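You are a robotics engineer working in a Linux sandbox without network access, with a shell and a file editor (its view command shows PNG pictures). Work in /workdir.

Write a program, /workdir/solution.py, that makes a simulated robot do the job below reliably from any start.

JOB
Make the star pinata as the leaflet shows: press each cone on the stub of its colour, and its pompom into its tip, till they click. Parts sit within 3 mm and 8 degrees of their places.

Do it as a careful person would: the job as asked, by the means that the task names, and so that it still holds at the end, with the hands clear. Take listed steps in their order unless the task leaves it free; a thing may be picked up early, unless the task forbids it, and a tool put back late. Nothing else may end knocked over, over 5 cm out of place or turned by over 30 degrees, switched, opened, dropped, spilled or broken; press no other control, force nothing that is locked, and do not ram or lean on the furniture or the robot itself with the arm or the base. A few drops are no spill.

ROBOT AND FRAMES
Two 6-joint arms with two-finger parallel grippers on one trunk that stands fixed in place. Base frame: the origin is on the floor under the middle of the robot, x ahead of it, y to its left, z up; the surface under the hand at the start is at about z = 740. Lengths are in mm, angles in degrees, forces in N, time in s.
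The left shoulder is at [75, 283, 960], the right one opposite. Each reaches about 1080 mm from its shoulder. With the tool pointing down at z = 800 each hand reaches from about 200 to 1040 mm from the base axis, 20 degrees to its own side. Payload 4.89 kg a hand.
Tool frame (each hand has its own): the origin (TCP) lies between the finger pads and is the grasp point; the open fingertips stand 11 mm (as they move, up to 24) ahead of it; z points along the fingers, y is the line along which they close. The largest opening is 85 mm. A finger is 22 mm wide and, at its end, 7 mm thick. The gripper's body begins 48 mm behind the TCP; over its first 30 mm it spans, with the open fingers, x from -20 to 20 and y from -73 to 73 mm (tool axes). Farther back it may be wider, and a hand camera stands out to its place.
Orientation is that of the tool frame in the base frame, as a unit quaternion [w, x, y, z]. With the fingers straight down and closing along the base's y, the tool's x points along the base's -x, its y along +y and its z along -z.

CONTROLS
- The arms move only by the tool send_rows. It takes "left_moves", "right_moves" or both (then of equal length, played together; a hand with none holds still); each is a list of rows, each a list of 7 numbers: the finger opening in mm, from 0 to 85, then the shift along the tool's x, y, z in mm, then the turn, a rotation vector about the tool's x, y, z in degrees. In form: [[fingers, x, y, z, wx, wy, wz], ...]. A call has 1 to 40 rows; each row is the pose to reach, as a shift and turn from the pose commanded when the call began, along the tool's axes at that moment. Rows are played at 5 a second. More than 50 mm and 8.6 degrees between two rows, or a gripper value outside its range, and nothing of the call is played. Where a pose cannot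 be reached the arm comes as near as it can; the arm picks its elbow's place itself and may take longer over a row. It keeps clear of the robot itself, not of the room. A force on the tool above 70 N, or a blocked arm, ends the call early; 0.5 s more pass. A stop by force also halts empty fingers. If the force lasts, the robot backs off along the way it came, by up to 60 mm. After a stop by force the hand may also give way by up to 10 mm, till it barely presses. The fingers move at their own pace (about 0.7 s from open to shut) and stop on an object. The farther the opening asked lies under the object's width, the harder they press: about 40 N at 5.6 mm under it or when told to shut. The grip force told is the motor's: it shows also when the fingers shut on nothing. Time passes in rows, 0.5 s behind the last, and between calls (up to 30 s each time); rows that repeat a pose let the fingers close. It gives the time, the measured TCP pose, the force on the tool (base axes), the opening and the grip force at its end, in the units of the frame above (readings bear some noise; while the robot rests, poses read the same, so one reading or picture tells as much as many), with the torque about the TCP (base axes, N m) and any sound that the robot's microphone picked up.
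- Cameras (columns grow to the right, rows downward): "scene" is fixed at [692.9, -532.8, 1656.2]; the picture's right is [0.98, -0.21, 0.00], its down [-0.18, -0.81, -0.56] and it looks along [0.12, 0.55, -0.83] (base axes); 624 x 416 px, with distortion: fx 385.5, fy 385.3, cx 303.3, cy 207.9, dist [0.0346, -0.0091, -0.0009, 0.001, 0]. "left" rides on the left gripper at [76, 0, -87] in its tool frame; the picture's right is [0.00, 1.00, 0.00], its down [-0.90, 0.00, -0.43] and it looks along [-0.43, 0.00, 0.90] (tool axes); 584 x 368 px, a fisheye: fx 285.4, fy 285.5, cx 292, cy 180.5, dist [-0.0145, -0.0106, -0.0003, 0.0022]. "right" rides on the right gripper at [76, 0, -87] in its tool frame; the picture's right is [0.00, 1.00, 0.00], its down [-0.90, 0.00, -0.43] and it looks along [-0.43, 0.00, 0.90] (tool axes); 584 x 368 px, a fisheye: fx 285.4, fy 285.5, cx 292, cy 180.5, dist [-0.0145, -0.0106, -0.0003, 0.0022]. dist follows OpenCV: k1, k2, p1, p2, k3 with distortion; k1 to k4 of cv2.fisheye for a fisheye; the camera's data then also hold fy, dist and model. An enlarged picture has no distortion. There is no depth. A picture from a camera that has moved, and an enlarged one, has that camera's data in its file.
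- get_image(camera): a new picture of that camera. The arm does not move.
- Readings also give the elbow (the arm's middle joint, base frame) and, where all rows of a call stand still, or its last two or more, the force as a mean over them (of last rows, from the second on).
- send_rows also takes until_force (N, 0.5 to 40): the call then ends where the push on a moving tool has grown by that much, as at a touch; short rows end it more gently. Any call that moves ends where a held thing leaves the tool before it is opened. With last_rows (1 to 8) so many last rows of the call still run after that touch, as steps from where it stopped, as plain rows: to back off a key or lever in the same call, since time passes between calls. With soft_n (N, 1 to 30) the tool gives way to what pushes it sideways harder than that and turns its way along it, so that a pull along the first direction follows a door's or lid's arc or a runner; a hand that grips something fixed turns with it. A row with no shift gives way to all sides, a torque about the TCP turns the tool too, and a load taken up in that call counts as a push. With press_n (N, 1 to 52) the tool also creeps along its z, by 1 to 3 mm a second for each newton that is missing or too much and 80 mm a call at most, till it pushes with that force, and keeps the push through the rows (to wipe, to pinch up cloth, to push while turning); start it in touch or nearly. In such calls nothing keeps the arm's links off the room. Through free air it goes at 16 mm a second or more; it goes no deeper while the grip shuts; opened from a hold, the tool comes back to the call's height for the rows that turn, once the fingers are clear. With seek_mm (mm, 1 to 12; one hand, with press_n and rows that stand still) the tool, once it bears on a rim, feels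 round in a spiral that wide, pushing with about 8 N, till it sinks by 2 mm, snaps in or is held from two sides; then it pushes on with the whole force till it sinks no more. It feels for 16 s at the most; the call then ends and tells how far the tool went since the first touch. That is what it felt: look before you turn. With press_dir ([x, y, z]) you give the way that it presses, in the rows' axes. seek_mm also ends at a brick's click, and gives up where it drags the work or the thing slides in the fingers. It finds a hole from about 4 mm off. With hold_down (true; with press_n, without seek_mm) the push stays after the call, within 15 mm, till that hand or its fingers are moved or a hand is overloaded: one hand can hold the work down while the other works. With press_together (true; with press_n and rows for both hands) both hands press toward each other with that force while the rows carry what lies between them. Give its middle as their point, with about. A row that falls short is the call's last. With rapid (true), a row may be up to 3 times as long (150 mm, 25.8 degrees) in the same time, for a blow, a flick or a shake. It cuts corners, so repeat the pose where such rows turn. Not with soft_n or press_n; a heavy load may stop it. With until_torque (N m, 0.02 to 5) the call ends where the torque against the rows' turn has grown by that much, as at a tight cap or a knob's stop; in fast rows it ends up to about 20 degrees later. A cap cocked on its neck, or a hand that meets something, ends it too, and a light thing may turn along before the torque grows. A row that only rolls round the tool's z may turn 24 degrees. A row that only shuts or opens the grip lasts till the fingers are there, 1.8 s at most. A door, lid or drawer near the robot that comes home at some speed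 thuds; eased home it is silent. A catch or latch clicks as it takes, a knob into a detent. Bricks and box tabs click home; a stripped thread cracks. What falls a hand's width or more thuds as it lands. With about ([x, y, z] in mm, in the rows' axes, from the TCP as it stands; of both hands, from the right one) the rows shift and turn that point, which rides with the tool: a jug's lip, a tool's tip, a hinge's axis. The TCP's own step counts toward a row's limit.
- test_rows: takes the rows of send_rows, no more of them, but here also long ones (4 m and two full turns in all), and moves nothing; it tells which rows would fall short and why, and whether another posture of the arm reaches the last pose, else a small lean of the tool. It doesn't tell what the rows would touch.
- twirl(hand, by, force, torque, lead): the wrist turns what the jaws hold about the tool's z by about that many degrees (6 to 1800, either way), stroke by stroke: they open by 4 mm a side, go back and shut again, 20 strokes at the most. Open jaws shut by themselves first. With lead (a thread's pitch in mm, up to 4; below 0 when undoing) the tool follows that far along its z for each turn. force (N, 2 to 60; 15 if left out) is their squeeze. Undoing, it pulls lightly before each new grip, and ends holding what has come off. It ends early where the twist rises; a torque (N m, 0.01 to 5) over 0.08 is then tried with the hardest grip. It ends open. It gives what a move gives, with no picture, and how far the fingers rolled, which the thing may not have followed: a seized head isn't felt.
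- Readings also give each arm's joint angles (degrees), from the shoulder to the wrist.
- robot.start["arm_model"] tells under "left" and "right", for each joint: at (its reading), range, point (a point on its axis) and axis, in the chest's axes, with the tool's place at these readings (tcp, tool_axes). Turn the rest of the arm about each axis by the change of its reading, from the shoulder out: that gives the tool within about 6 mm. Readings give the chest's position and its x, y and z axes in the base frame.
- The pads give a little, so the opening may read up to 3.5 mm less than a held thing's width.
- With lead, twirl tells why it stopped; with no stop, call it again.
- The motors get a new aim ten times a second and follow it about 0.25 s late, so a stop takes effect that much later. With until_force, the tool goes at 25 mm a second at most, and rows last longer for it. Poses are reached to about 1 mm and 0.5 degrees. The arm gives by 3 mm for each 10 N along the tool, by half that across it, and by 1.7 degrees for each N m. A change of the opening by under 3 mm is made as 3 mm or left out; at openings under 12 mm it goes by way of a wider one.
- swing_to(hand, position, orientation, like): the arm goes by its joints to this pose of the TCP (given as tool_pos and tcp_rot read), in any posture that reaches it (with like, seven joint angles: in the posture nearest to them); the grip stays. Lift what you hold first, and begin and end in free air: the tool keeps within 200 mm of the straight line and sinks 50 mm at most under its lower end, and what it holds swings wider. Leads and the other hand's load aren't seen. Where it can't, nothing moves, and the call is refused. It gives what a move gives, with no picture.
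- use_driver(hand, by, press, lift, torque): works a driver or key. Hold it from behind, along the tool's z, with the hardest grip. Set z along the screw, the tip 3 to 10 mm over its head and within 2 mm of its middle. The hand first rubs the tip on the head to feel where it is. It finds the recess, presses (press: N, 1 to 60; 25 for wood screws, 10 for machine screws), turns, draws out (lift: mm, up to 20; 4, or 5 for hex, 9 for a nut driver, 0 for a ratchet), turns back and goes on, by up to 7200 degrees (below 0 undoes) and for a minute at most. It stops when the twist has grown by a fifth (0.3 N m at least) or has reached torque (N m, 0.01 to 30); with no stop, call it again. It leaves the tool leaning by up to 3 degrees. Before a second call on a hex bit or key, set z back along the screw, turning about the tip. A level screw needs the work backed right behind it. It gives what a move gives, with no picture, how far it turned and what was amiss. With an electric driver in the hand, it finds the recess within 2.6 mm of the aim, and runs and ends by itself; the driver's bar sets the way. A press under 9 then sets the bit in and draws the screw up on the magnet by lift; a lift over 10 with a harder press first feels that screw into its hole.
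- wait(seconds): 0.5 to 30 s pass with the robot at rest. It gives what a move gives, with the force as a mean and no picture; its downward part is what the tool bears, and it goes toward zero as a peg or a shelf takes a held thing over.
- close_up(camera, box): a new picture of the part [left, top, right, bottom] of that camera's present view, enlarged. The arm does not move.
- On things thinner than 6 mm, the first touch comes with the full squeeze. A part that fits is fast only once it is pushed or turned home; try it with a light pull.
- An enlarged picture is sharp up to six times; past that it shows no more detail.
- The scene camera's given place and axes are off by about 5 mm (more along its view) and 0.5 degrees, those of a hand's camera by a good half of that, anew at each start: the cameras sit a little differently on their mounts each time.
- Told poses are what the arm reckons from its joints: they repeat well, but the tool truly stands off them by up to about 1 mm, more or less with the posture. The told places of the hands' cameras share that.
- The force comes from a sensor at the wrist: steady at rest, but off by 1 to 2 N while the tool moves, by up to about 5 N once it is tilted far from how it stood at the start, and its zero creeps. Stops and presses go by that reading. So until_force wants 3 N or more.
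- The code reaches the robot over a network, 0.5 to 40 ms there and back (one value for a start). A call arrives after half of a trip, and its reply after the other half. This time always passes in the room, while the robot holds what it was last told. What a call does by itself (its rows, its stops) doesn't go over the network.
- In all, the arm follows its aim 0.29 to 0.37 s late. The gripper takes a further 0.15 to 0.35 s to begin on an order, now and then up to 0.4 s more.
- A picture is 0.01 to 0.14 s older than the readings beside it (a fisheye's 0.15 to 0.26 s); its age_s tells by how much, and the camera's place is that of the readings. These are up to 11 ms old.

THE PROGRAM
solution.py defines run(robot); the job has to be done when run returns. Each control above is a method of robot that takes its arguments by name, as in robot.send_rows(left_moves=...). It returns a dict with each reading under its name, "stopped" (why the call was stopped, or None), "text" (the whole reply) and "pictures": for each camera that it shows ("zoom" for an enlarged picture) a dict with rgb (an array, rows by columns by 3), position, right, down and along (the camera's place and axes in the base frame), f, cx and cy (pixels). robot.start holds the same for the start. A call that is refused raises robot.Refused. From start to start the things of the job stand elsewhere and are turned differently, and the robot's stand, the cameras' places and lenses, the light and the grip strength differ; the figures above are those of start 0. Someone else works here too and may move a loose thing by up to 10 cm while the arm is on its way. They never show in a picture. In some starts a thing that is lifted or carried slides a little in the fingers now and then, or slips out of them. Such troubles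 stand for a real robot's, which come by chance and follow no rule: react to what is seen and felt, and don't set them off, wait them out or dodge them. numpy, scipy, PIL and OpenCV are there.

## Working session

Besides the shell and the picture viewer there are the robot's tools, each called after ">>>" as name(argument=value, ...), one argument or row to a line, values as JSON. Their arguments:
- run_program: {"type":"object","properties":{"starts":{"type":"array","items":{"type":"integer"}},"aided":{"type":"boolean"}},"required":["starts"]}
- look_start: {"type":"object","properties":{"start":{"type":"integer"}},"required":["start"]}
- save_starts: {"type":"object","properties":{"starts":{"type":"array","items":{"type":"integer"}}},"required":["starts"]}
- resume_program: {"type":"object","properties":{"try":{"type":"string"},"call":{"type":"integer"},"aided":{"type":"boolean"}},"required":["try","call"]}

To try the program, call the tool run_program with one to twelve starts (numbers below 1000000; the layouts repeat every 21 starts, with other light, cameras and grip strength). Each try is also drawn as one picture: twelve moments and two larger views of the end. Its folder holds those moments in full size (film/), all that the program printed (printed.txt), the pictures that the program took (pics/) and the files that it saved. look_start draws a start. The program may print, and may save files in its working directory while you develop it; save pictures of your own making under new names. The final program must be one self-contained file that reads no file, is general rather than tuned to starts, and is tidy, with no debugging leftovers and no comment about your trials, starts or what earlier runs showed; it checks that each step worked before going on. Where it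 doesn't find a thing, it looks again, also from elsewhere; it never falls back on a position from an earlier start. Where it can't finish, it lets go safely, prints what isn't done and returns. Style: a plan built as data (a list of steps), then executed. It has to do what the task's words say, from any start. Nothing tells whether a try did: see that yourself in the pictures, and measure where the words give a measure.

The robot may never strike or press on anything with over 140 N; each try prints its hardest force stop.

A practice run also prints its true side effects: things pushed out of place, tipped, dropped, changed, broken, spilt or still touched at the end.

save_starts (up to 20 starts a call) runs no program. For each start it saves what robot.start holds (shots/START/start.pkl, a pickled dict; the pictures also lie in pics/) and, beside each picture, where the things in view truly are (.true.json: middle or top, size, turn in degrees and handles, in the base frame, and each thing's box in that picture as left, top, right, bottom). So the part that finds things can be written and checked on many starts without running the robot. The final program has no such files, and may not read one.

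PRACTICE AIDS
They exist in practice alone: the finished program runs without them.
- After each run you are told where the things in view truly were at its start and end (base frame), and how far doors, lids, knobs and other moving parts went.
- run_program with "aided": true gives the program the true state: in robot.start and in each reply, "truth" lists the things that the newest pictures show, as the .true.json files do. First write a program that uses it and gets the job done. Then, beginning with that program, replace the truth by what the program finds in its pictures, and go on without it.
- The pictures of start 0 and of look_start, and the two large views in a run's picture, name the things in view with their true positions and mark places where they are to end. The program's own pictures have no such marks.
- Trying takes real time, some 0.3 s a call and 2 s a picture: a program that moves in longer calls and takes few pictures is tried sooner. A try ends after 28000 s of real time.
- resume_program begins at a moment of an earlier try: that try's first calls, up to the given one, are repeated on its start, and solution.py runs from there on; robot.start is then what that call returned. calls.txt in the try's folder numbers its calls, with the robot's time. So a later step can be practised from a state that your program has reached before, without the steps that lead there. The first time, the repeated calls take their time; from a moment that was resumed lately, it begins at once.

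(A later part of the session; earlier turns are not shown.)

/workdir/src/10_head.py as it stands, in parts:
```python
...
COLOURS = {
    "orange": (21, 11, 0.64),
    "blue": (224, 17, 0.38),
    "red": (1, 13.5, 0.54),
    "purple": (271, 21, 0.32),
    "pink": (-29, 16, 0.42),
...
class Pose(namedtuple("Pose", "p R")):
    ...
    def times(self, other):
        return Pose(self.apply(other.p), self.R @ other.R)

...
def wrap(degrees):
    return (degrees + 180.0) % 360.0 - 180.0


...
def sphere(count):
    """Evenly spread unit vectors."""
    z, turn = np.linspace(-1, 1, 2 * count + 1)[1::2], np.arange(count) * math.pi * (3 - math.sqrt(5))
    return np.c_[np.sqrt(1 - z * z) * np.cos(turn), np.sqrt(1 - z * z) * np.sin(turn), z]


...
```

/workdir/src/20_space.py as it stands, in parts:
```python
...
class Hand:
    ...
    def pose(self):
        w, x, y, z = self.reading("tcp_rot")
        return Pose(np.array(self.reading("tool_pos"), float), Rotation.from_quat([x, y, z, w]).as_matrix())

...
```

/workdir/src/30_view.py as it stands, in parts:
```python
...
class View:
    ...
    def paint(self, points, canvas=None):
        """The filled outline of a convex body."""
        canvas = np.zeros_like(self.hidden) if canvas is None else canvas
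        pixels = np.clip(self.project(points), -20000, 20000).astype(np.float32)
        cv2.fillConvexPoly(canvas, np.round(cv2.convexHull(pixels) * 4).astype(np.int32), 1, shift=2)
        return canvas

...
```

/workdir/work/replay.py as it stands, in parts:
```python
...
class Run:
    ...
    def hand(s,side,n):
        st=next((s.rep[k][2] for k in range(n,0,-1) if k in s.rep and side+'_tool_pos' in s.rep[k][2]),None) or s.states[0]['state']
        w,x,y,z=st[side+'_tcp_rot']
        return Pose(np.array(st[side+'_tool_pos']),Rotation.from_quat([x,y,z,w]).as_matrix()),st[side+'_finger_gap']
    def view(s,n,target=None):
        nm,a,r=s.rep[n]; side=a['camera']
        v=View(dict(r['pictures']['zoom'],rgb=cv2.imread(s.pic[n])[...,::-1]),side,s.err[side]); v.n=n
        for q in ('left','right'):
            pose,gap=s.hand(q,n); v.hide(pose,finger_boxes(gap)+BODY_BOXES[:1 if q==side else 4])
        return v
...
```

View /workdir/work/t.png

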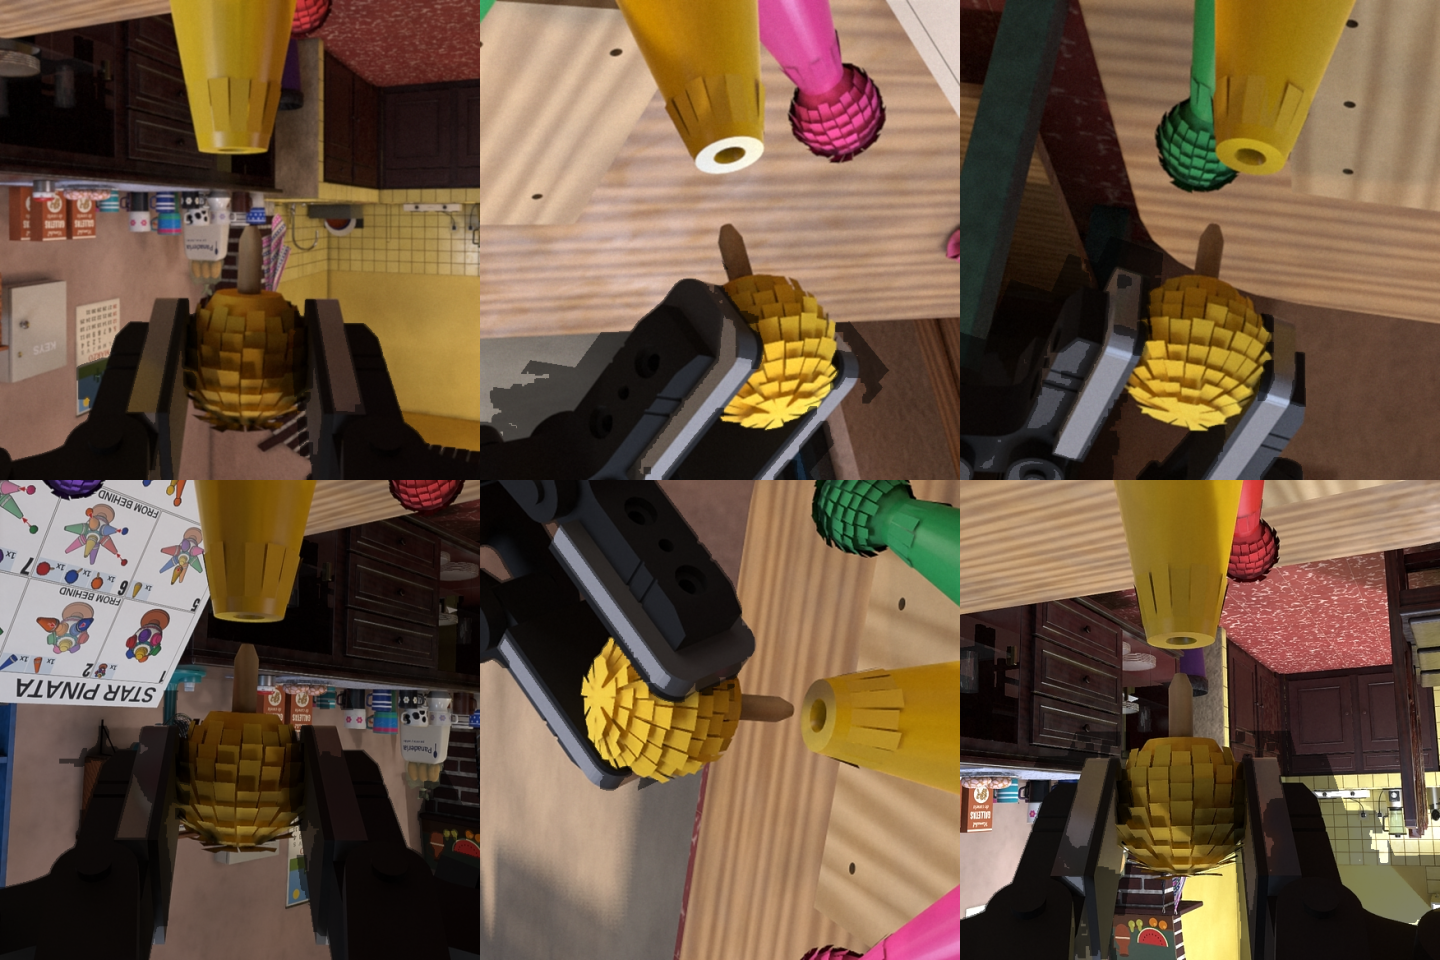

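```bash
cd /workdir; cat > work/t23.py <<'EOF'
exec(open('/workdir/work/replay.py').read())
import re
np.set_printoptions(precision=2,suppress=True,linewidth=200)
def hsv(v): return cv2.split(cv2.cvtColor(cv2.GaussianBlur(v.rgb,(0,0),0.8),cv2.COLOR_RGB2HSV))
for s in (2,6,8,10,11,12):
    R=Run(f'031_start{s}')
    seen=set()
    for kind,n,d in R.notes:
        if kind!='measure': continue
        part,load=d['load']
        if part[0]!='pompom' or part in seen: continue
        seen.add(part)
        side=R.rep[n][1]['camera']; v=R.view(n); tool=R.hand(side,n)[0]; c=tool.times(load).p
        m=v.paint(c+sphere(100)*10.5)>0; m&=v.hidden==0
        h,sa,va=hsv(v); h=wrap(h-COLOURS[part[1]][0])+COLOURS[part[1]][0]
        print(s,n,part[1],'hue',np.percentile(h[m],[3,10,50,90,97]).round(),'sat',np.percentile(sa[m],[3,10,50]),'val',np.percentile(va[m],[3,50,97]),'mask %.2f'%v.mask[part[1]][m].mean())
EOF
python work/t23.py | sort -k3,3 -s
```

```text
2 393 blue hue [224. 224. 225. 227. 227.] sat [0.64 0.65 0.68] val [0.22 0.58 0.86] mask 1.00
6 381 blue hue [225. 225. 226. 227. 227.] sat [0.66 0.67 0.69] val [0.3  0.47 0.73] mask 1.00
8 420 blue hue [223. 224. 226. 229. 231.] sat [0.64 0.66 0.7 ] val [0.11 0.25 0.4 ] mask 0.98
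10 362 blue hue [225. 226. 227. 228. 236.] sat [0.41 0.66 0.69] val [0.28 0.5  0.65] mask 0.97
11 384 blue hue [224. 224. 225. 227. 228.] sat [0.69 0.7  0.73] val [0.2  0.38 0.57] mask 1.00
12 456 blue hue [224. 224. 226. 227. 228.] sat [0.67 0.67 0.7 ] val [0.34 0.53 0.69] mask 1.00
2 597 green hue [131. 133. 138. 143. 144.] sat [0.51 0.53 0.57] val [0.09 0.23 0.4 ] mask 0.96
6 645 green hue [128. 136. 141. 146. 148.] sat [0.53 0.55 0.58] val [0.06 0.24 0.37] mask 0.92
8 609 green hue [132. 133. 138. 145. 148.] sat [0.5  0.52 0.55] val [0.17 0.39 0.54] mask 1.00
10 646 green hue [130. 132. 138. 142. 145.] sat [0.53 0.55 0.58] val [0.07 0.18 0.26] mask 0.90
11 572 green hue [138. 141. 145. 150. 153.] sat [0.55 0.57 0.61] val [0.08 0.2  0.33] mask 0.93
12 768 green hue [139. 141. 145. 149. 150.] sat [0.55 0.56 0.59] val [0.16 0.3  0.44] mask 1.00
2 346 orange hue [15. 16. 18. 20. 20.] sat [0.72 0.75 0.79] val [0.23 0.39 0.67] mask 1.00
6 334 orange hue [14. 14. 17. 19. 20.] sat [0.67 0.69 0.75] val [0.39 0.67 0.88] mask 1.00
8 362 orange hue [15. 16. 18. 19. 20.] sat [0.69 0.71 0.75] val [0.29 0.63 0.92] mask 1.00
10 316 orange hue [14. 15. 17. 19. 19.] sat [0.67 0.69 0.74] val [0.32 0.61 0.88] mask 1.00
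11 337 orange hue [12. 14. 17. 19. 20.] sat [0.67 0.69 0.74] val [0.15 0.34 0.58] mask 0.98
12 391 orange hue [14. 15. 18. 20. 20.] sat [0.67 0.69 0.74] val [0.28 0.49 0.67] mask 1.00
2 546 pink hue [-34. -33. -29. -24. -21.] sat [0.64 0.65 0.68] val [0.14 0.33 0.56] mask 1.00
6 562 pink hue [-27. -26. -22. -18. -16.] sat [0.67 0.69 0.72] val [0.17 0.35 0.58] mask 1.00
8 561 pink hue [-26. -24. -20. -14. -12.] sat [0.67 0.68 0.71] val [0.14 0.3  0.55] mask 0.94
10 598 pink hue [-31. -29. -25. -21. -19.] sat [0.66 0.68 0.7 ] val [0.18 0.33 0.52] mask 1.00
11 525 pink hue [-36. -33. -28. -25. -24.] sat [0.59 0.61 0.64] val [0.22 0.49 0.79] mask 1.00
12 704 pink hue [-34. -33. -30. -26. -25.] sat [0.61 0.63 0.66] val [0.26 0.45 0.64] mask 1.00
2 498 purple hue [259. 262. 268. 272. 273.] sat [0.54 0.55 0.58] val [0.13 0.26 0.44] mask 0.99
6 503 purple hue [261. 262. 266. 272. 274.] sat [0.58 0.59 0.62] val [0.14 0.29 0.4 ] mask 1.00
8 514 purple hue [261. 263. 268. 273. 275.] sat [0.56 0.58 0.61] val [0.09 0.22 0.35] mask 0.96
10 527 purple hue [264. 266. 269. 273. 276.] sat [0.59 0.6  0.62] val [0.1  0.22 0.38] mask 0.96
11 479 purple hue [253. 255. 261. 265. 266.] sat [0.54 0.56 0.59] val [0.17 0.36 0.59] mask 1.00
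12 616 purple hue [256. 257. 260. 264. 266.] sat [0.58 0.59 0.62] val [0.2  0.36 0.51] mask 1.00
2 440 red hue [-6. -5. -3. -2. -1.] sat [0.6  0.61 0.66] val [0.19 0.49 0.74] mask 1.00
6 440 red hue [-6. -5. -3. -1.  0.] sat [0.67 0.69 0.73] val [0.14 0.31 0.47] mask 0.98
8 467 red hue [-3. -2. -0.  1.  2.] sat [0.63 0.64 0.68] val [0.22 0.51 0.74] mask 1.00
10 462 red hue [-9. -8. -5. -3. -2.] sat [0.61 0.63 0.68] val [0.2  0.36 0.68] mask 1.00
11 432 red hue [-8. -7. -4. -2. -1.] sat [0.64 0.66 0.69] val [0.12 0.26 0.44] mask 0.98
12 551 red hue [-8. -6. -5. -2. -2.] sat [0.64 0.65 0.69] val [0.17 0.33 0.49] mask 1.00
2 626 yellow hue [30. 34. 39. 43. 44.] sat [0.67 0.72 0.86] val [0.16 0.36 0.66] mask 0.81
6 796 yellow hue [25. 28. 33. 38. 39.] sat [0.78 0.83 0.93] val [0.13 0.3  0.56] mask 0.21
8 637 yellow hue [33. 35. 39. 42. 43.] sat [0.73 0.76 0.84] val [0.2  0.36 0.62] mask 0.84
10 674 yellow hue [32. 33. 37. 40. 42.] sat [0.74 0.76 0.83] val [0.2  0.41 0.64] mask 0.68
11 600 yellow hue [27. 31. 37. 40. 42.] sat [0.69 0.75 0.89] val [0.11 0.29 0.5 ] mask 0.59
12 796 yellow hue [23. 27. 33. 37. 40.] sat [0.79 0.85 0.94] val [0.11 0.24 0.44] mask 0.20
```

```bash
cd /workdir; cat > work/f.sh <<'EOF'
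#!/bin/bash
# f.sh run start from to : lines of a log
sed -n "$3,$4p" runs/$1_start$2/printed.txt | grep -v "close_up\|pot_likeness\|^        [a-z]* [a-z]* \(mid\|<\)\|^        leaflet" | sed 's/; the commanded pose.*//; s/stopped in row \([0-9]*\) ([a-z]* hand): the force on the tool changed by as much as was asked/TOUCH \1/' | cut -c1-${W:-250}
EOF
chmod +x work/f.sh; work/f.sh 031 6 560 620; echo; work/f.sh 031 12 640 728; work/f.sh 031 12 840 880
```

```text
  = fit_joint (1.61, 0.66, 0.72) pot moved [ 0.2 -0.1 -1.2]
    like (0.78) taker (0.29)
==== step 10 ('station', 'pompom') after call 294 wall 11:22:56
station pompom
  #295 t562 R 11 rows  -> [ 499.8 -400.1 1100.6] F[ 0.   1.  -0.4] gap 80.8/0 of 80.0
  hold left 130.00
    #296 t566 L 16 rows  -> [ 737.1  -94.6 1009.5] F[ 0.4 -0.7  0.6] gap 58.0/0 of 57.7
    = locate_pot [738.1 -96.1 831.8] yaw -140.6 [truth #297 [738. -95. 812.] tilt 0 yaw -141.0] (0.1s)
    #298 t570 L 16 rows {'until_force': 7} -> [738.  -95.7 940.2] F[ 0.1 -0.3  1.2] gap 58.0/0 of 57.7
    #299 t572 L 2 rows  -> [738.1 -95.7 940.2] F[ 0.2 -0.8  1.5] gap 38.4/10 of 34.7
  #300 t576 L 18 rows  -> [743.1 -67.6 940.5] F[ 0.3 -0.4  0.6] gap 38.4/10 of 34.7
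  = locate_pot [743.2 -67.  831.8] yaw -43.5 [truth #301 [743. -67. 812.] tilt 0 yaw -44.0] (0.1s)
  hold left -130.46
  #302 t581 L 18 rows  -> [749.2 -39.9 941. ] F[ 0.7 -1.6  3.7] gap 37.6/8 of 34.7
  = locate_pot [747.1 -37.6 831.8] yaw -126.7 [truth #304 [747. -37. 812.] tilt 0 yaw -127.0] (0.3s)
station pompom: the pot did not follow the hand
recover
  #305 t583 L 2 rows  -> [749.3 -39.7 940.2] F[ 0.3 -0.8  0.8] gap 58.0/0 of 57.7
  #306 t584 L 5 rows  -> [ 749.3  -39.7 1010.5] F[ 0.5 -0.4  0.1] gap 58.0/0 of 57.7
  #307 t588 L 15 rows  -> [ 500.9  400.5 1100.7] F[ 0.7 -1.1  0.2] gap 58.0/0 of 57.7
  survey
    #308 t591 L 13 rows  -> [ 730.6  129.7 1147. ] F[ 0.2 -0.3  1.1] gap 84.8/0 of 85.0
    #310 t594 L 11 rows  -> [ 730.7  400.4 1148.8] F[ 0.6 -0.8  0.5] gap 84.8/0 of 85.0
    #312 t598 R 13 rows  -> [ 730.4 -130.5 1148.8] F[-0.5 -0.1  0.5] gap 85.2/0 of 85.0
    #314 t600 R 11 rows  -> [ 728.9 -400.1 1149.8] F[-0.5  1.1  0.1] gap 85.2/0 of 85.0
    = notice [746.4 -37.  831.8] yaw -126.7 [truth #315 [747. -37. 812.] tilt 0 yaw -127.0]
station pompom
==== step 11 ('fit', 'pompom', 'orange') after call 315 wall 11:24:23
present (pompom, orange) right
  hold left 226.64
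    #316 t607 L 15 rows  -> [ 747.7  -37.  1010.9] F[ 0.5 -0.3  0.7] gap 58.0/0 of 57.7
    = locate_pot [746.9 -36.9 831.8] yaw -126.7 [truth #317 [747. -37. 812.] tilt 0 yaw -127.0] (0.1s)
    #318 t611 L 16 rows {'until_force': 7} -> [746.9 -37.2 940.8] F[-0.1 -1.   1.4] gap 58.0/0 of 57.7
    #319 t612 L 2 rows  -> [747.  -37.3 941. ] F[ 1.3 -1.7  1.5] gap 37.6/8 of 34.7
  #320 t616 L 17 rows  -> [746.1 -36.6 940.9] F[ 1.1 -1.2  3.5] gap 37.6/8 of 34.7

    #323 t638 L 3 rows  -> [760.8  36.9 928.4] F[-0.1  2.9  1.3] gap 40.7/11 of 35.6
  #324 t640 L 2 rows  -> [760.2  35.9 928. ] F[-2.7  2.1  0.9] gap 52.8/0 of 52.7
  #325 t641 L 6 rows  -> [775.8  77.9 937.4] F[-2.4  1.8  1.2] gap 52.8/0 of 52.7
check (cone, yellow) left
  = fit_joint (0.59, 0.35, 0.59) pot moved [-0.4  0.7 -1.6]
    like (0.90) taker (0.59)
==== step 10 ('station', 'pompom') after call 326 wall 11:26:10
station pompom
  #327 t644 R 11 rows  -> [ 499.9 -400.5 1099.6] F[-0.1  0.  -0.2] gap 80.4/0 of 80.0
  hold left 130.00
    #328 t652 L 34 rows  -> [ 755.5   23.9 1010.8] F[0.5 0.6 0.1] gap 57.5/0 of 57.7
    = locate_pot [754.6  19.8 833. ] yaw -140.2 [truth #329 [754.  21. 812.] tilt 0 yaw -140.0] (0.1s)
    #330 t656 L 16 rows {'until_force': 7} -> [755.1  19.3 941.8] F[0.3 0.  0.9] gap 57.5/0 of 57.7
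    #331 t658 L 2 rows  -> [755.1  19.3 941.9] F[0.8 0.1 1. ] gap 37.9/6 of 34.7
  #332 t662 L 18 rows  -> [753.5  48.2 942. ] F[ 2.9 -1.3  1.5] gap 37.7/6 of 34.7
  = locate_pot [754.7  48.4 833. ] yaw -44.0 [truth #333 [754.  48. 812.] tilt 0 yaw -51.0] (0.1s)
  hold left -130.46
  #334 t667 L 18 rows  -> [749.5  70.7 941.9] F[ 0.1 -1.1  1.1] gap 37.7/6 of 34.7
  = locate_pot [749.1  70.4 833. ] yaw -138.3 [truth #335 [749.  71. 812.] tilt 0 yaw -138.0] (0.1s)
==== step 11 ('fit', 'pompom', 'orange') after call 335 wall 11:26:58
present (pompom, orange) right
  hold left 129.95
  #336 t671 L 15 rows  -> [749.8  70.3 941.9] F[0.3 2.  0.6] gap 37.7/5 of 34.7
  = locate_pot [749.9  71.2 833. ] yaw 156.5 [truth #338 [750.  71. 812.] tilt 0 yaw 156.0] (0.3s)
fit pompom orange: the pot did not follow the hand
recover
  #339 t672 L 2 rows  -> [749.8  70.3 941.9] F[0.6 0.6 0.6] gap 58.0/0 of 57.7
  #340 t674 L 5 rows  -> [ 749.5   70.3 1011.4] F[0.6 0.1 0.1] gap 58.0/0 of 57.7
  #341 t680 L 23 rows  -> [ 501.2  400.9 1100.7] F[ 0.7 -0.1  1.3] gap 58.0/0 of 57.7
  survey
    #342 t683 L 13 rows  -> [ 729.7  129.9 1149.2] F[0.1 0.  0.2] gap 85.3/0 of 85.0
    #344 t686 L 11 rows  -> [ 729.7  400.  1149.3] F[ 0.3 -0.4  0.7] gap 85.3/0 of 85.0
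    #346 t689 R 13 rows  -> [ 729.7 -130.2 1148.9] F[-0.9 -0.6  0.1] gap 85.3/0 of 85.0
    #348 t692 R 11 rows  -> [ 729.3 -400.1 1149.8] F[-0.2  0.2  0.2] gap 85.3/0 of 85.0
    = notice [750.3  70.6 833. ] yaw 156.5 [truth #349 [750.  71. 812.] tilt 0 yaw 156.0]
present (pompom, orange) right
  hold left 188.27
    #350 t698 L 13 rows  -> [ 752.5   70.3 1011.9] F[0.7 0.5 0.8] gap 58.4/0 of 57.7
    = locate_pot [751.5  71.  833. ] yaw 156.5 [truth #351 [750.  71. 812.] tilt 0 yaw 156.0] (0.1s)
    #352 t702 L 16 rows {'until_force': 7} -> [751.8  71.  941.4] F[ 0.9 -0.2  0.7] gap 58.4/0 of 57.7
    #353 t704 L 2 rows  -> [751.8  71.3 941.5] F[0.9 1.3 1. ] gap 37.9/7 of 34.7
  #354 t706 L 7 rows  -> [750.5  70.9 941.6] F[0.7 0.2 0.5] gap 37.9/7 of 34.7
  = locate_pot [750.8  70.3 833. ] yaw 142.9 [truth #355 [750.  71. 812.] tilt 0 yaw 143.0] (0.1s)
  #356 t708 L 2 rows  -> [750.5  70.9 941.6] F[0.4 0.2 0.6] gap 58.0/0 of 57.7
  #357 t709 L 5 rows  -> [ 750.5   70.8 1011.5] F[0.6 0.3 0.2] gap 58.0/0 of 57.7
  watch (pompom, orange) right
    #358 t713 L 12 rows  -> [ 635.2  -64.9 1021.7] F[-0.7 -2.   2. ] gap 79.9/0 of 80.0
fetch (pompom, orange) right
  #359 t716 R 13 rows  -> [ 679.1 -197.9  848.7] F[-0.4 -1.2  1.8] gap 80.4/0 of 80.0
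  = locate 1/1 views orange pompom mid [ 686.  -162.3  768.9] az -131 tilt 56 [truth #360 [ 695. -156.  750.] tilt 66 yaw 63.0] like (0.88) (0.2s)
  = choose_grasp Grasp(cost 1.6 <[ 679.  -170.4  790.1] z az 49.0 tilt 164.0 x az 49.0> open 37 direct True) load <[ 0.  0. 18.] z az -180.0 tilt 140.0 x az 0.0> (2.2s)
  #361 t723 R 19 rows  -> [ 671.4 -179.7  834.1] F[-0.8 -0.4  1. ] gap 37.2/0 of 37.0
  = locate 2/2 views orange pompom mid [ 693.8 -156.1  750.4] az -119 tilt 63 [truth #362 [ 695. -156.  750.] tilt 66 yaw 63.0] like (0.81, 0.92) (0.5s)
  = choose_grasp Grasp(cost 7.4 <[ 684.7 -164.8  772.8] z az 61.4 tilt 169.8 x az -179.0> open 37 direct False) load <[-4.5 -0.  20. ] z az -60.0 tilt 127.0 x az 121.0> (3.2s)
  #363 t732 R 22 rows  -> [ 680.8 -172.1  816.8] F[-0.7 -0.6  0.6] gap 37.2/0 of 37.0
  = locate 3/3 views orange pompom mid [ 693.7 -156.4  749.8] az -119 tilt 58 [truth #364 [ 695. -156.  750.] tilt 66 yaw 63.0] like (0.81, 0.92, 0.75) (0.8s)
  = choose_grasp Grasp(cost 5.0 <[ 685.6 -163.1  773.3] z az 61.3 tilt 175.4 x az -178.8> open 37 direct False) load <[-4.5  0.  20. ] z az -60.0 tilt 127.0 x az 121.0> (2.3s)
present (pompom, blue) right
  hold left 151.57
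    #420 t848 L 13 rows  -> [ 750.6   70.5 1010.8] F[0.3 0.1 0.8] gap 58.0/0 of 57.7
    = locate_pot [750.2  70.5 833. ] yaw 143.2 [truth #421 [750.  71. 812.] tilt 0 yaw 143.0] (0.1s)
    #422 t852 L 16 rows {'until_force': 7} -> [751.   70.7 941.2] F[ 0.3 -0.1  0.7] gap 58.0/0 of 57.7
    #423 t854 L 2 rows  -> [750.9  70.8 941.3] F[0.5 0.1 0.9] gap 37.9/8 of 34.7
  #424 t857 L 12 rows  -> [749.7  71.2 942. ] F[0.1 0.  3.5] gap 37.2/6 of 34.7
  = locate_pot [749.1  70.4 833. ] yaw -173.5 [truth #426 [748.  71. 812.] tilt 0 yaw -174.0] (0.3s)
fit pompom blue: the pot did not follow the hand
recover
  #427 t859 L 2 rows  -> [749.5  71.5 941.4] F[ 0.5 -0.2  0.5] gap 57.5/0 of 57.7
  #428 t861 L 5 rows  -> [ 749.6   71.6 1011.5] F[ 0.6 -0.3  0.2] gap 57.5/0 of 57.7
  #429 t864 L 14 rows  -> [ 499.   399.9 1099.4] F[ 0.7 -0.1  0.9] gap 57.5/0 of 57.7
  survey
    #430 t868 L 13 rows  -> [ 730.4  130.  1148.7] F[ 0.1 -0.1  0.9] gap 85.3/0 of 85.0
    #432 t871 L 11 rows  -> [ 730.8  400.1 1151. ] F[ 0.2 -0.3  0.7] gap 85.3/0 of 85.0
    #434 t874 R 11 rows  -> [ 729.  -130.1 1151.1] F[-0.7 -0.3  0.2] gap 84.8/0 of 85.0
    #436 t877 R 11 rows  -> [ 729.6 -400.1 1150.3] F[-0.4  0.2  0.2] gap 84.8/0 of 85.0
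    = notice [747.6  70.3 833. ] yaw -173.5 [truth #437 [748.  71. 812.] tilt 0 yaw -174.0]
present (pompom, blue) right
  hold left 173.25
```

```bash
cd /workdir; W=330 work/f.sh 031 6 1150 1395 | grep -v "^ *like\|survey\|gap 8[45]"
```

```text
  = locate_pot [742.9 -35.8 831.8] yaw 72.9 [truth #601 [743. -36. 812.] tilt 0 yaw 73.0] (0.1s)
  #602 t1167 L 2 rows  -> [743.  -36.3 940.4] F[ 0.1 -0.4 -0.1] gap 57.6/0 of 57.7
  #603 t1169 L 5 rows  -> [ 743.3  -36.1 1010.4] F[ 0.8 -0.2 -0.8] gap 57.6/0 of 57.7
  watch (pompom, green) right
    #604 t1173 L 17 rows  -> [664.5 -58.5 986.8] F[-2.3 -1.3  4.4] gap 80.8/0 of 80.0
fetch (pompom, green) right
  #605 t1176 R 12 rows  -> [ 727.7 -477.1  854.2] F[-0.5  0.5  0.3] gap 80.4/0 of 80.0
  = locate 1/1 views green pompom mid [ 737.3 -474.4  755.2] az -37 tilt 104 [truth #606 [ 735. -474.  755.] tilt 111 yaw -71.0] like (0.71) (0.1s)
  = choose_grasp Grasp(cost 3.3 <[ 745.2 -487.   772. ] z az 95.5 tilt 166.5 x az -62.8> open 37 direct True) load <[-4.5  0.  20. ] z az -25.0 tilt 85.0 x az -27.8> (2.5s)
  #607 t1184 R 21 rows  -> [ 747.3 -497.7  816.1] F[-0.3  0.7  1.3] gap 36.8/0 of 37.0
  = locate 2/2 views green pompom mid [ 734.1 -473.2  756.2] az -35 tilt 114 [truth #608 [ 735. -474.  755.] tilt 111 yaw -71.0] like (0.69, 0.93) (0.4s)
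  = choose_grasp Grasp(cost 4.1 <[ 744.4 -487.1  770.4] z az 116.0 tilt 158.9 x az -62.7> open 37 direct True) load <[-4.5 -0.  20. ] z az -25.0 tilt 85.0 x az -27.8> (0.5s)
  #609 t1186 R 2 rows  -> [ 750.9 -501.7  812.1] F[-1.1  1.1  0.7] gap 36.8/0 of 37.0
  take (pompom, green) right Grasp(cost 4.1 <[ 744.4 -487.1  770.4] z az 116.0 tilt 158.9 x az -62.7> open 37 direct True)
    #610 t1188 R 10 rows {'until_force': 5} -> [ 744.4 -486.5  771. ] F[-1.   0.5  1.3] gap 36.8/0 of 37.0
    #611 t1190 R 2 rows  -> [ 744.4 -486.6  770.9] F[-0.5  1.2  1.2] gap 24.4/23 of 17.0
    #612 t1191 R 5 rows  -> [ 744.9 -486.7  811.1] F[-1.2  0.5  0.4] gap 24.4/24 of 17.0
set_on (pompom, green) right
  watch (pompom, green) right
fit pompom green: the green pompom lies badly in the fingers
recover
  #613 t1195 L 14 rows  -> [ 498.5  399.3 1099.6] F[ 0.8 -0.7 -0.5] gap 80.8/0 of 80.0
  put_down right right
    #614 t1198 R 12 rows  -> [ 736.  -514.5  799.6] F[ 0.2  0.9 -1.5] gap 24.4/24 of 17.0
    #615 t1201 R 11 rows {'until_force': 4} -> [ 736.1 -514.6  771.7] F[-0.2  0.9 -0.9] gap 24.4/24 of 17.0 TOUCH 11
    #616 t1202 R 2 rows  -> [ 736.1 -514.6  771.7] F[-0.2  0.7 -0.9] gap 36.0/0 of 36.4
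    #617 t1204 R 6 rows  -> [ 727.7 -493.9  811.5] F[ 0.   1.1 -1.7] gap 36.0/0 of 36.4
  #618 t1208 R 15 rows  -> [ 499.1 -399.8 1099. ] F[-0.7  0.6  0.5] gap 36.0/0 of 36.4
    = notice [741.9 -36.5 831.8] yaw 73.0 [truth #626 [743. -36. 812.] tilt 0 yaw 73.0]
present (pompom, green) right
  hold left 176.52
    #627 t1226 L 17 rows  -> [ 743.4  -35.8 1011.4] F[ 0.6 -0.2 -0.2] gap 58.4/0 of 57.7
    = locate_pot [742.5 -36.4 831.8] yaw 73.1 [truth #628 [743. -36. 812.] tilt 0 yaw 73.0] (0.1s)
    #629 t1230 L 16 rows {'until_force': 7} -> [742.3 -36.9 940.1] F[0.4 0.1 0.5] gap 58.4/0 of 57.7
    #630 t1232 L 2 rows  -> [742.4 -36.4 940.4] F[0.8 2.4 0.4] gap 38.0/11 of 34.7
  #631 t1234 L 4 rows  -> [741.7 -36.5 941. ] F[0.9 0.5 0.8] gap 37.2/8 of 34.7
  = locate_pot [742.  -36.6 831.8] yaw 74.5 [truth #632 [742. -36. 812.] tilt 0 yaw 74.0] (0.1s)
  #633 t1235 L 2 rows  -> [741.6 -36.7 940. ] F[ 0.4 -0.3  0. ] gap 57.6/0 of 57.7
  #634 t1237 L 5 rows  -> [ 741.3  -36.6 1010.2] F[ 0.3 -0.1 -0.6] gap 57.6/0 of 57.7
  watch (pompom, green) right
    #635 t1241 L 16 rows  -> [664.2 -59.  986.6] F[-2.  -1.4  4.8] gap 80.4/0 of 80.0
fetch (pompom, green) right
  #636 t1244 R 12 rows  -> [ 728.9 -516.7  855.5] F[-1.   0.3 -0.5] gap 80.4/0 of 80.0
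  = locate 1/1 views green pompom mid [ 737.9 -514.1  750.6] az -66 tilt 66 [truth #637 [ 738. -514.  749.] tilt 66 yaw 92.0] like (0.88) (0.2s)
  = choose_grasp Grasp(cost 0.5 <[ 740.6 -520.   771.4] z az 113.8 tilt 179.7 x az 113.8> open 37 direct True) load <[-0.  0. 18.] z az -180.0 tilt 114.0 x az 0.0> (0.2s)
  #638 t1248 R 12 rows  -> [ 740.6 -520.4  816.5] F[-0.2  0.9  0.8] gap 36.8/0 of 37.0
  = locate 2/2 views green pompom mid [ 738.3 -514.2  750.3] az -67 tilt 66 [truth #639 [ 738. -514.  749.] tilt 66 yaw 92.0] like (0.89, 0.85) (0.5s)
  = choose_grasp Grasp(cost 0.4 <[ 740.8 -519.9  771.2] z az -66.5 tilt 179.6 x az 113.5> open 37 direct True) load <[ 0.  0. 18.] z az -180.0 tilt 114.0 x az 0.0> (0.1s)
  #640 t1249 R 1 rows  -> [ 740.1 -519.3  816.4] F[-0.6  1.7  0.1] gap 36.8/0 of 37.0
  take (pompom, green) right Grasp(cost 0.4 <[ 740.8 -519.9  771.2] z az -66.5 tilt 179.6 x az 113.5> open 37 direct True)
    #641 t1252 R 11 rows {'until_force': 5} -> [ 740.7 -519.8  770.7] F[-0.1  0.8  0.6] gap 36.8/0 of 37.0
    #642 t1254 R 2 rows  -> [ 740.7 -519.8  770.7] F[0.  0.7 0.1] gap 25.6/29 of 17.0
    #643 t1256 R 5 rows  -> [ 741.5 -519.6  811.1] F[-0.1  1.2 -0.3] gap 25.6/29 of 17.0
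set_on (pompom, green) right
  watch (pompom, green) right
  #644 t1259 R 13 rows  -> [ 699.3 -203.4  929.4] F[-0.2  0.5  0.7] gap 26.0/31 of 17.0
  = measure seat [-4.6 -0.2 29.9] lean 5.1 peg [-7.  -0.6  2.8] moved [-1.5 -2.9 -2.7] 4.9 | green pompom mid [ 696.6 -200.2  905.9] az -106 tilt 60 [truth #646 [ 698. -198.  908.] tilt 65 yaw 37.0] | pot [741.7 -36.7 831.7] yaw 74.4 [truth #646 [742. -36. 812.] tilt 0 yaw 74.0] (1.0s)
  #647 t1261 R 3 rows  -> [ 701.5 -195.   930.1] F[-0.4  0.5  0.4] gap 26.0/31 of 17.0
  = measure seat [-1.8  0.6 20.7] lean 8.9 peg [ 2.2 -0.5 -6.2] moved [-0.7 -0.6 -1.7] 8.7 | green pompom mid [ 699.  -190.1  906.2] az -108 tilt 73 [truth #649 [ 700. -187.  910.] tilt 70 yaw 31.0] | pot [742.  -36.6 831.9] yaw 74.4 [truth #649 [742. -36. 812.] tilt 0 yaw 74.0] (1.0s)
  #650 t1264 R 4 rows  -> [ 703.9 -190.3  930.2] F[-0.3  0.6  0.2] gap 26.0/31 of 17.0
  = measure seat [ 2.  -0.9 18.8] lean 8.6 peg [-1.9  0.2 -8.1] moved [0.8 0.9 1.6] 8.6 | green pompom mid [ 700.3 -188.3  906.8] az -103 tilt 57 [truth #652 [ 701. -186.  909.] tilt 61 yaw 41.0] | pot [741.7 -36.8 831.8] yaw 74.5 [truth #652 [742. -36. 812.] tilt 0 yaw 74.0] (1.0s)
  #653 t1266 R 4 rows  -> [ 700.7 -194.5  929.9] F[-0.8  1.2  0.5] gap 26.0/31 of 17.0
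  = measure seat [ 0.8  0.5 20.1] lean 1.1 peg [ 0.2  0.4 -7.1] moved [0.3 0.4 0.2] 1.1 | green pompom mid [ 698.9 -189.   906.9] az -106 tilt 64 [truth #655 [ 700. -187.  910.] tilt 69 yaw 32.0] | pot [742.  -36.7 831.8] yaw 74.3 [truth #655 [742. -36. 812.] tilt 0 yaw 74.0] (1.0s)
  #656 t1268 R 2 rows  -> [ 701.9 -195.7  928.7] F[-0.1  1.1  0.7] gap 26.0/31 of 17.0
  #657 t1270 R 10 rows {'until_force': 5} -> [ 702.5 -190.1  926.8] F[-0.4  0.9  0.5] gap 26.0/31 of 17.0 TOUCH 5
  = way_left 15.6 pot [742.1 -35.9 831.8] yaw 74.4 [truth #659 [742. -35. 812.] tilt 0 yaw 74.0] (1.1s)
  #660 t1272 R 3 rows  -> [ 702.2 -196.2  928.2] F[-0.6  1.9 -0.3] gap 26.0/31 of 17.0
  watch (pompom, green) right
  #661 t1273 R 3 rows  -> [ 699.4 -201.9  933.5] F[0.2 1.5 0.4] gap 26.0/31 of 17.0
  = measure seat [ 0.8  0.1 29. ] lean 1.0 peg [0.3 0.2 1.8] moved [-0.3  0.1  0.2] 1.0 | green pompom mid [ 697.3 -196.   910.7] az -105 tilt 64 [truth #663 [ 698. -194.  913.] tilt 70 yaw 31.0] | pot [741.8 -35.7 831.7] yaw 74.5 [truth #663 [742. -35. 812.] tilt 0 yaw 74.0] (1.2s)
  #664 t1276 R 3 rows  -> [ 701.6 -194.4  929.1] F[-0.6  0.5  0.9] gap 26.0/31 of 17.0
  = measure seat [-0.2 -0.1 19.6] lean 0.9 peg [-0.5  0.1 -7.6] moved [ 0.1 -0.1 -0.3] 0.7 | green pompom mid [ 699.7 -188.3  906. ] az -105 tilt 64 [truth #666 [ 701. -186.  909.] tilt 71 yaw 31.0] | pot [742.  -35.9 831.8] yaw 74.5 [truth #666 [742. -35. 812.] tilt 0 yaw 74.0] (1.2s)
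  #667 t1278 R 2 rows  -> [ 701.4 -195.6  929.7] F[-0.6  0.8  0.4] gap 26.0/31 of 17.0
  #668 t1280 R 10 rows {'until_force': 5} -> [ 703.3 -187.9  926.4] F[-0.7  0.4  0.5] gap 26.0/32 of 17.0 TOUCH 6
  = way_left 15.1 pot [743.1 -33.5 831.6] yaw 74.7 [truth #670 [743. -32. 812.] tilt 0 yaw 75.0] (1.1s)
  #671 t1282 R 4 rows  -> [ 700.7 -195.9  929.7] F[-0.4  2.1  0.2] gap 26.0/31 of 17.0
  watch (pompom, green) right
  #672 t1283 R 3 rows  -> [ 701.1 -200.2  933. ] F[-0.6  1.2  1. ] gap 26.0/31 of 17.0
  = measure seat [-2.1 -0.5 29.5] lean 7.0 peg [ 1.2 -1.3  2.5] moved [-0.3 -1.  -1.4] 7.0 | green pompom mid [ 699.4 -194.6  909.4] az -107 tilt 72 [truth #674 [ 701. -192.  913.] tilt 72 yaw 30.0] | pot [743.  -32.8 831.8] yaw 74.6 [truth #674 [743. -32. 812.] tilt 0 yaw 75.0] (1.3s)
  #675 t1286 R 3 rows  -> [ 703.9 -189.2  930.7] F[-0.4  0.1  0.4] gap 26.0/31 of 17.0
  = measure seat [-1.3  0.2 21.6] lean 3.2 peg [ 0.3  0.3 -5.6] moved [-0.5 -0.7 -0.8] 3.1 | green pompom mid [ 700.7 -186.9  906.2] az -105 tilt 68 [truth #677 [ 702. -183.  910.] tilt 65 yaw 39.0] | pot [743.4 -32.5 831.8] yaw 74.6 [truth #677 [743. -32. 812.] tilt 0 yaw 75.0] (1.0s)
  #678 t1288 R 3 rows  -> [ 704.6 -185.6  930.2] F[-1.1  0.6  0.2] gap 26.0/31 of 17.0
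  #679 t1289 R 9 rows {'until_force': 5} -> [ 705.9 -182.6  929.3] F[-0.5  0.8  0.3] gap 26.0/31 of 17.0 TOUCH 4
  = way_left 16.6 pot [743.7 -31.  831.9] yaw 74.8 [truth #681 [744. -30. 812.] tilt 0 yaw 75.0] (0.9s)
  #682 t1291 R 2 rows  -> [ 704.3 -186.4  930.3] F[0.  0.3 0.1] gap 26.0/31 of 17.0
fit pompom green: the green pompom does not click
recover
  #683 t1295 L 14 rows  -> [ 499.4  399.6 1100.7] F[ 0.5 -0.4 -0.4] gap 80.4/0 of 80.0
  put_down right right
    #684 t1298 R 12 rows  -> [ 737.1 -514.9  801.4] F[-0.3  1.5  0. ] gap 26.0/31 of 17.0
    #685 t1301 R 10 rows {'until_force': 4} -> [ 738.5 -514.   771.7] F[-0.2  1.3  0.1] gap 26.0/30 of 17.0
    #686 t1302 R 2 rows  -> [ 738.5 -514.   771.7] F[-0.5  1.7  0.4] gap 38.4/0 of 38.0
    #687 t1304 R 6 rows  -> [ 737.  -512.2  816.5] F[-0.4  0.5 -0.3] gap 38.4/0 of 38.0
  #688 t1307 R 12 rows  -> [ 499.7 -400.2 1100.5] F[ 0.1  1.2 -0.2] gap 38.4/0 of 38.0
    = notice [743.3 -30.4 831.8] yaw 74.7 [truth #696 [744. -30. 812.] tilt 0 yaw 75.0]
present (pompom, green) right
  watch (pompom, green) right
    #697 t1326 L 16 rows  -> [666.5 -60.1 986.5] F[-2.4 -0.6  4.6] gap 80.4/0 of 80.0
fetch (pompom, green) right
  #698 t1329 R 12 rows  -> [ 724.4 -514.1  856.3] F[-1.   1.2 -0.5] gap 80.0/0 of 80.0
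  = locate 1/1 views green pompom mid [ 736.8 -509.   750.4] az -68 tilt 65 [truth #699 [ 737. -509.  749.] tilt 66 yaw 91.0] like (0.88) (0.2s)
  = choose_grasp Grasp(cost 0.5 <[ 739.1 -514.6  771.4] z az -68.2 tilt 179.1 x az 111.8> open 37 direct True) load <[ 0.  0. 18.] z az -180.0 tilt 114.0 x az 0.0> (0.1s)
  #700 t1332 R 13 rows  -> [ 738.8 -514.2  816.5] F[-1.4  1.7  0.3] gap 36.8/0 of 37.0
  = locate 2/2 views green pompom mid [ 736.8 -508.8  750.5] az -67 tilt 66 [truth #701 [ 737. -509.  749.] tilt 66 yaw 91.0] like (0.88, 0.83) (0.5s)
  = choose_grasp Grasp(cost 0.4 <[ 739.3 -514.8  771.3] z az 112.8 tilt 179.6 x az 112.8> open 37 direct True) load <[ 0. -0. 18.] z az -180.0 tilt 114.0 x az 0.0> (0.1s)
  #702 t1334 R 1 rows  -> [ 739.2 -515.   816.6] F[-0.9  1.2  0.6] gap 36.8/0 of 37.0
  take (pompom, green) right Grasp(cost 0.4 <[ 739.3 -514.8  771.3] z az 112.8 tilt 179.6 x az 112.8> open 37 direct True)
    #703 t1336 R 11 rows {'until_force': 5} -> [ 739.4 -514.5  770.9] F[-0.1  1.6  0.7] gap 36.8/0 of 37.0
    #704 t1338 R 2 rows  -> [ 739.4 -514.5  770.9] F[0.  1.5 0.6] gap 25.6/27 of 17.0
    #705 t1340 R 5 rows  -> [ 739.6 -514.5  811. ] F[-0.3  0.7 -0.2] gap 25.6/27 of 17.0
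set_on (pompom, green) right
  watch (pompom, green) right
  #706 t1343 R 13 rows  -> [ 700.8 -197.5  930.8] F[-0.4  1.2  0.2] gap 26.0/29 of 17.0
  = measure seat [-4.7  1.1 31.5] lean 1.8 peg [-5.3  0.5  4.3] moved [-1.3 -4.  -3.7] 1.8 | green pompom mid [ 698.2 -195.2  906.7] az -107 tilt 64 [truth #708 [ 699. -192.  910.] tilt 64 yaw 39.0] | pot [743.8 -30.5 831.7] yaw 74.8 [truth #708 [744. -30. 812.] tilt 0 yaw 75.0] (0.9s)
  #709 t1345 R 3 rows  -> [ 705.2 -186.5  930. ] F[-0.8  1.3  1.1] gap 26.0/28 of 17.0
  = measure seat [-0.7 -0.  20. ] lean 1.3 peg [-0.1 -0.1 -7.2] moved [0.1 0.1 0.1] 1.0 | green pompom mid [ 702.6 -183.4  906.2] az -105 tilt 66 [truth #711 [ 704. -180.  909.] tilt 65 yaw 38.0] | pot [744.3 -30.5 831.8] yaw 74.7 [truth #711 [744. -30. 812.] tilt 0 yaw 75.0] (1.0s)
  #712 t1347 R 2 rows  -> [ 705.4 -185.6  930.7] F[-1.1  1.   0.7] gap 26.0/29 of 17.0
  #713 t1348 R 9 rows {'until_force': 5} -> [ 707.  -181.4  928.6] F[-0.3  1.   0.7] gap 26.0/28 of 17.0 TOUCH 4
  = way_left 16.3 pot [744.7 -29.1 831.9] yaw 74.7 [truth #715 [745. -28. 812.] tilt 0 yaw 75.0] (0.9s)
  #716 t1351 R 3 rows  -> [ 705.2 -185.9  930.6] F[-0.4  1.1 -0.1] gap 26.0/29 of 17.0
  watch (pompom, green) right
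  #717 t1352 R 3 rows  -> [ 703.5 -192.4  934.8] F[-0.5  1.3  0.3] gap 26.0/29 of 17.0
  = measure seat [ 0.6 -0.1 29.6] lean 1.8 peg [-0.3 -0.   2.4] moved [-0.3  0.4  0.7] 2.0 | green pompom mid [ 700.5 -189.5  911.4] az -105 tilt 63 [truth #719 [ 702. -187.  914.] tilt 64 yaw 40.0] | pot [744.5 -28.7 831.8] yaw 74.7 [truth #719 [745. -28. 812.] tilt 0 yaw 75.0] (1.1s)
  #720 t1354 R 3 rows  -> [ 705.7 -184.9  930.3] F[-0.6  1.2  0. ] gap 26.0/28 of 17.0
  = measure seat [ 1.3 -0.4 19.7] lean 3.6 peg [-0.3 -0.  -7.4] moved [0.4 0.6 0.6] 3.3 | green pompom mid [ 703.2 -181.   907.2] az -105 tilt 61 [truth #722 [ 704. -178.  910.] tilt 66 yaw 38.0] | pot [744.7 -28.8 831.7] yaw 74.7 [truth #722 [745. -28. 812.] tilt 0 yaw 75.0] (1.0s)
  #723 t1357 R 3 rows  -> [ 704.2 -186.5  929.3] F[-1.1  0.4  0.9] gap 26.0/29 of 17.0
  #724 t1358 R 9 rows {'until_force': 5} -> [ 706.7 -179.9  926.8] F[0.2 1.  0.8] gap 26.0/29 of 17.0 TOUCH 6
  = way_left 15.6 pot [745.6 -25.7 831.8] yaw 74.9 [truth #726 [746. -25. 812.] tilt 0 yaw 75.0] (1.1s)
  #727 t1361 R 3 rows  -> [ 703.2 -186.8  928.4] F[-0.6  1.1  0.6] gap 26.0/29 of 17.0
  watch (pompom, green) right
  #728 t1362 R 3 rows  -> [ 704.6 -192.1  934. ] F[-0.3  1.7  0.5] gap 26.0/28 of 17.0
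  = measure seat [-6.1  0.2 29.5] lean 4.2 peg [-4.3 -0.5  2.3] moved [-1.6 -2.4 -6.3] 4.2 | green pompom mid [ 701.4 -189.   905.2] az -107 tilt 69 [truth #730 [ 704. -185.  914.] tilt 69 yaw 34.0] | pot [745.3 -25.5 831.7] yaw 75.0 [truth #730 [746. -25. 812.] tilt 0 yaw 75.0] (1.3s)
  #731 t1364 R 3 rows  -> [ 708.2 -179.2  934.9] F[-1.2  1.2 -0.3] gap 26.0/29 of 17.0
  = measure seat [ 5.9 -0.3 19.6] lean 1.0 peg [ 5.5  0.  -7.6] moved [1.6 2.5 6. ] 1.4 | green pompom mid [ 705.6 -175.4  911.9] az -104 tilt 64 [truth #733 [ 706. -173.  914.] tilt 66 yaw 39.0] | pot [745.7 -25.4 831.8] yaw 75.0 [truth #733 [746. -25. 812.] tilt 0 yaw 75.0] (1.1s)
  #734 t1367 R 3 rows  -> [ 706.9 -182.1  929.7] F[-0.6  1.3  0.5] gap 26.0/29 of 17.0
  = measure seat [ 0.5 -0.1 20. ] lean 2.9 peg [-0.8  0.1 -7.2] moved [0.1 0.2 0.1] 2.5 | green pompom mid [ 704.5 -178.   906.5] az -104 tilt 62 [truth #736 [ 705. -176.  909.] tilt 67 yaw 38.0] | pot [745.6 -25.1 831.8] yaw 74.9 [truth #736 [746. -25. 812.] tilt 0 yaw 75.0] (1.2s)
  #737 t1369 R 2 rows  -> [ 706.7 -183.7  929.8] F[-0.6  0.9  0.3] gap 26.0/28 of 17.0
  #738 t1371 R 10 rows {'until_force': 5} -> [ 707.7 -178.4  926.8] F[-0.5  0.8  0.4] gap 26.0/29 of 17.0 TOUCH 5
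  = way_left 15.8 pot [746.4 -23.7 831.8] yaw 75.1 [truth #740 [746. -22. 812.] tilt 0 yaw 75.0] (1.0s)
  #741 t1373 R 3 rows  -> [ 706.2 -184.   930. ] F[-0.1  0.7  0.3] gap 26.0/28 of 17.0
fit pompom green: the green pompom does not click
recover
  #742 t1376 L 14 rows  -> [ 499.7  400.2 1100.1] F[ 0.  -0.4 -0.2] gap 80.4/0 of 80.0
  put_down right right
```

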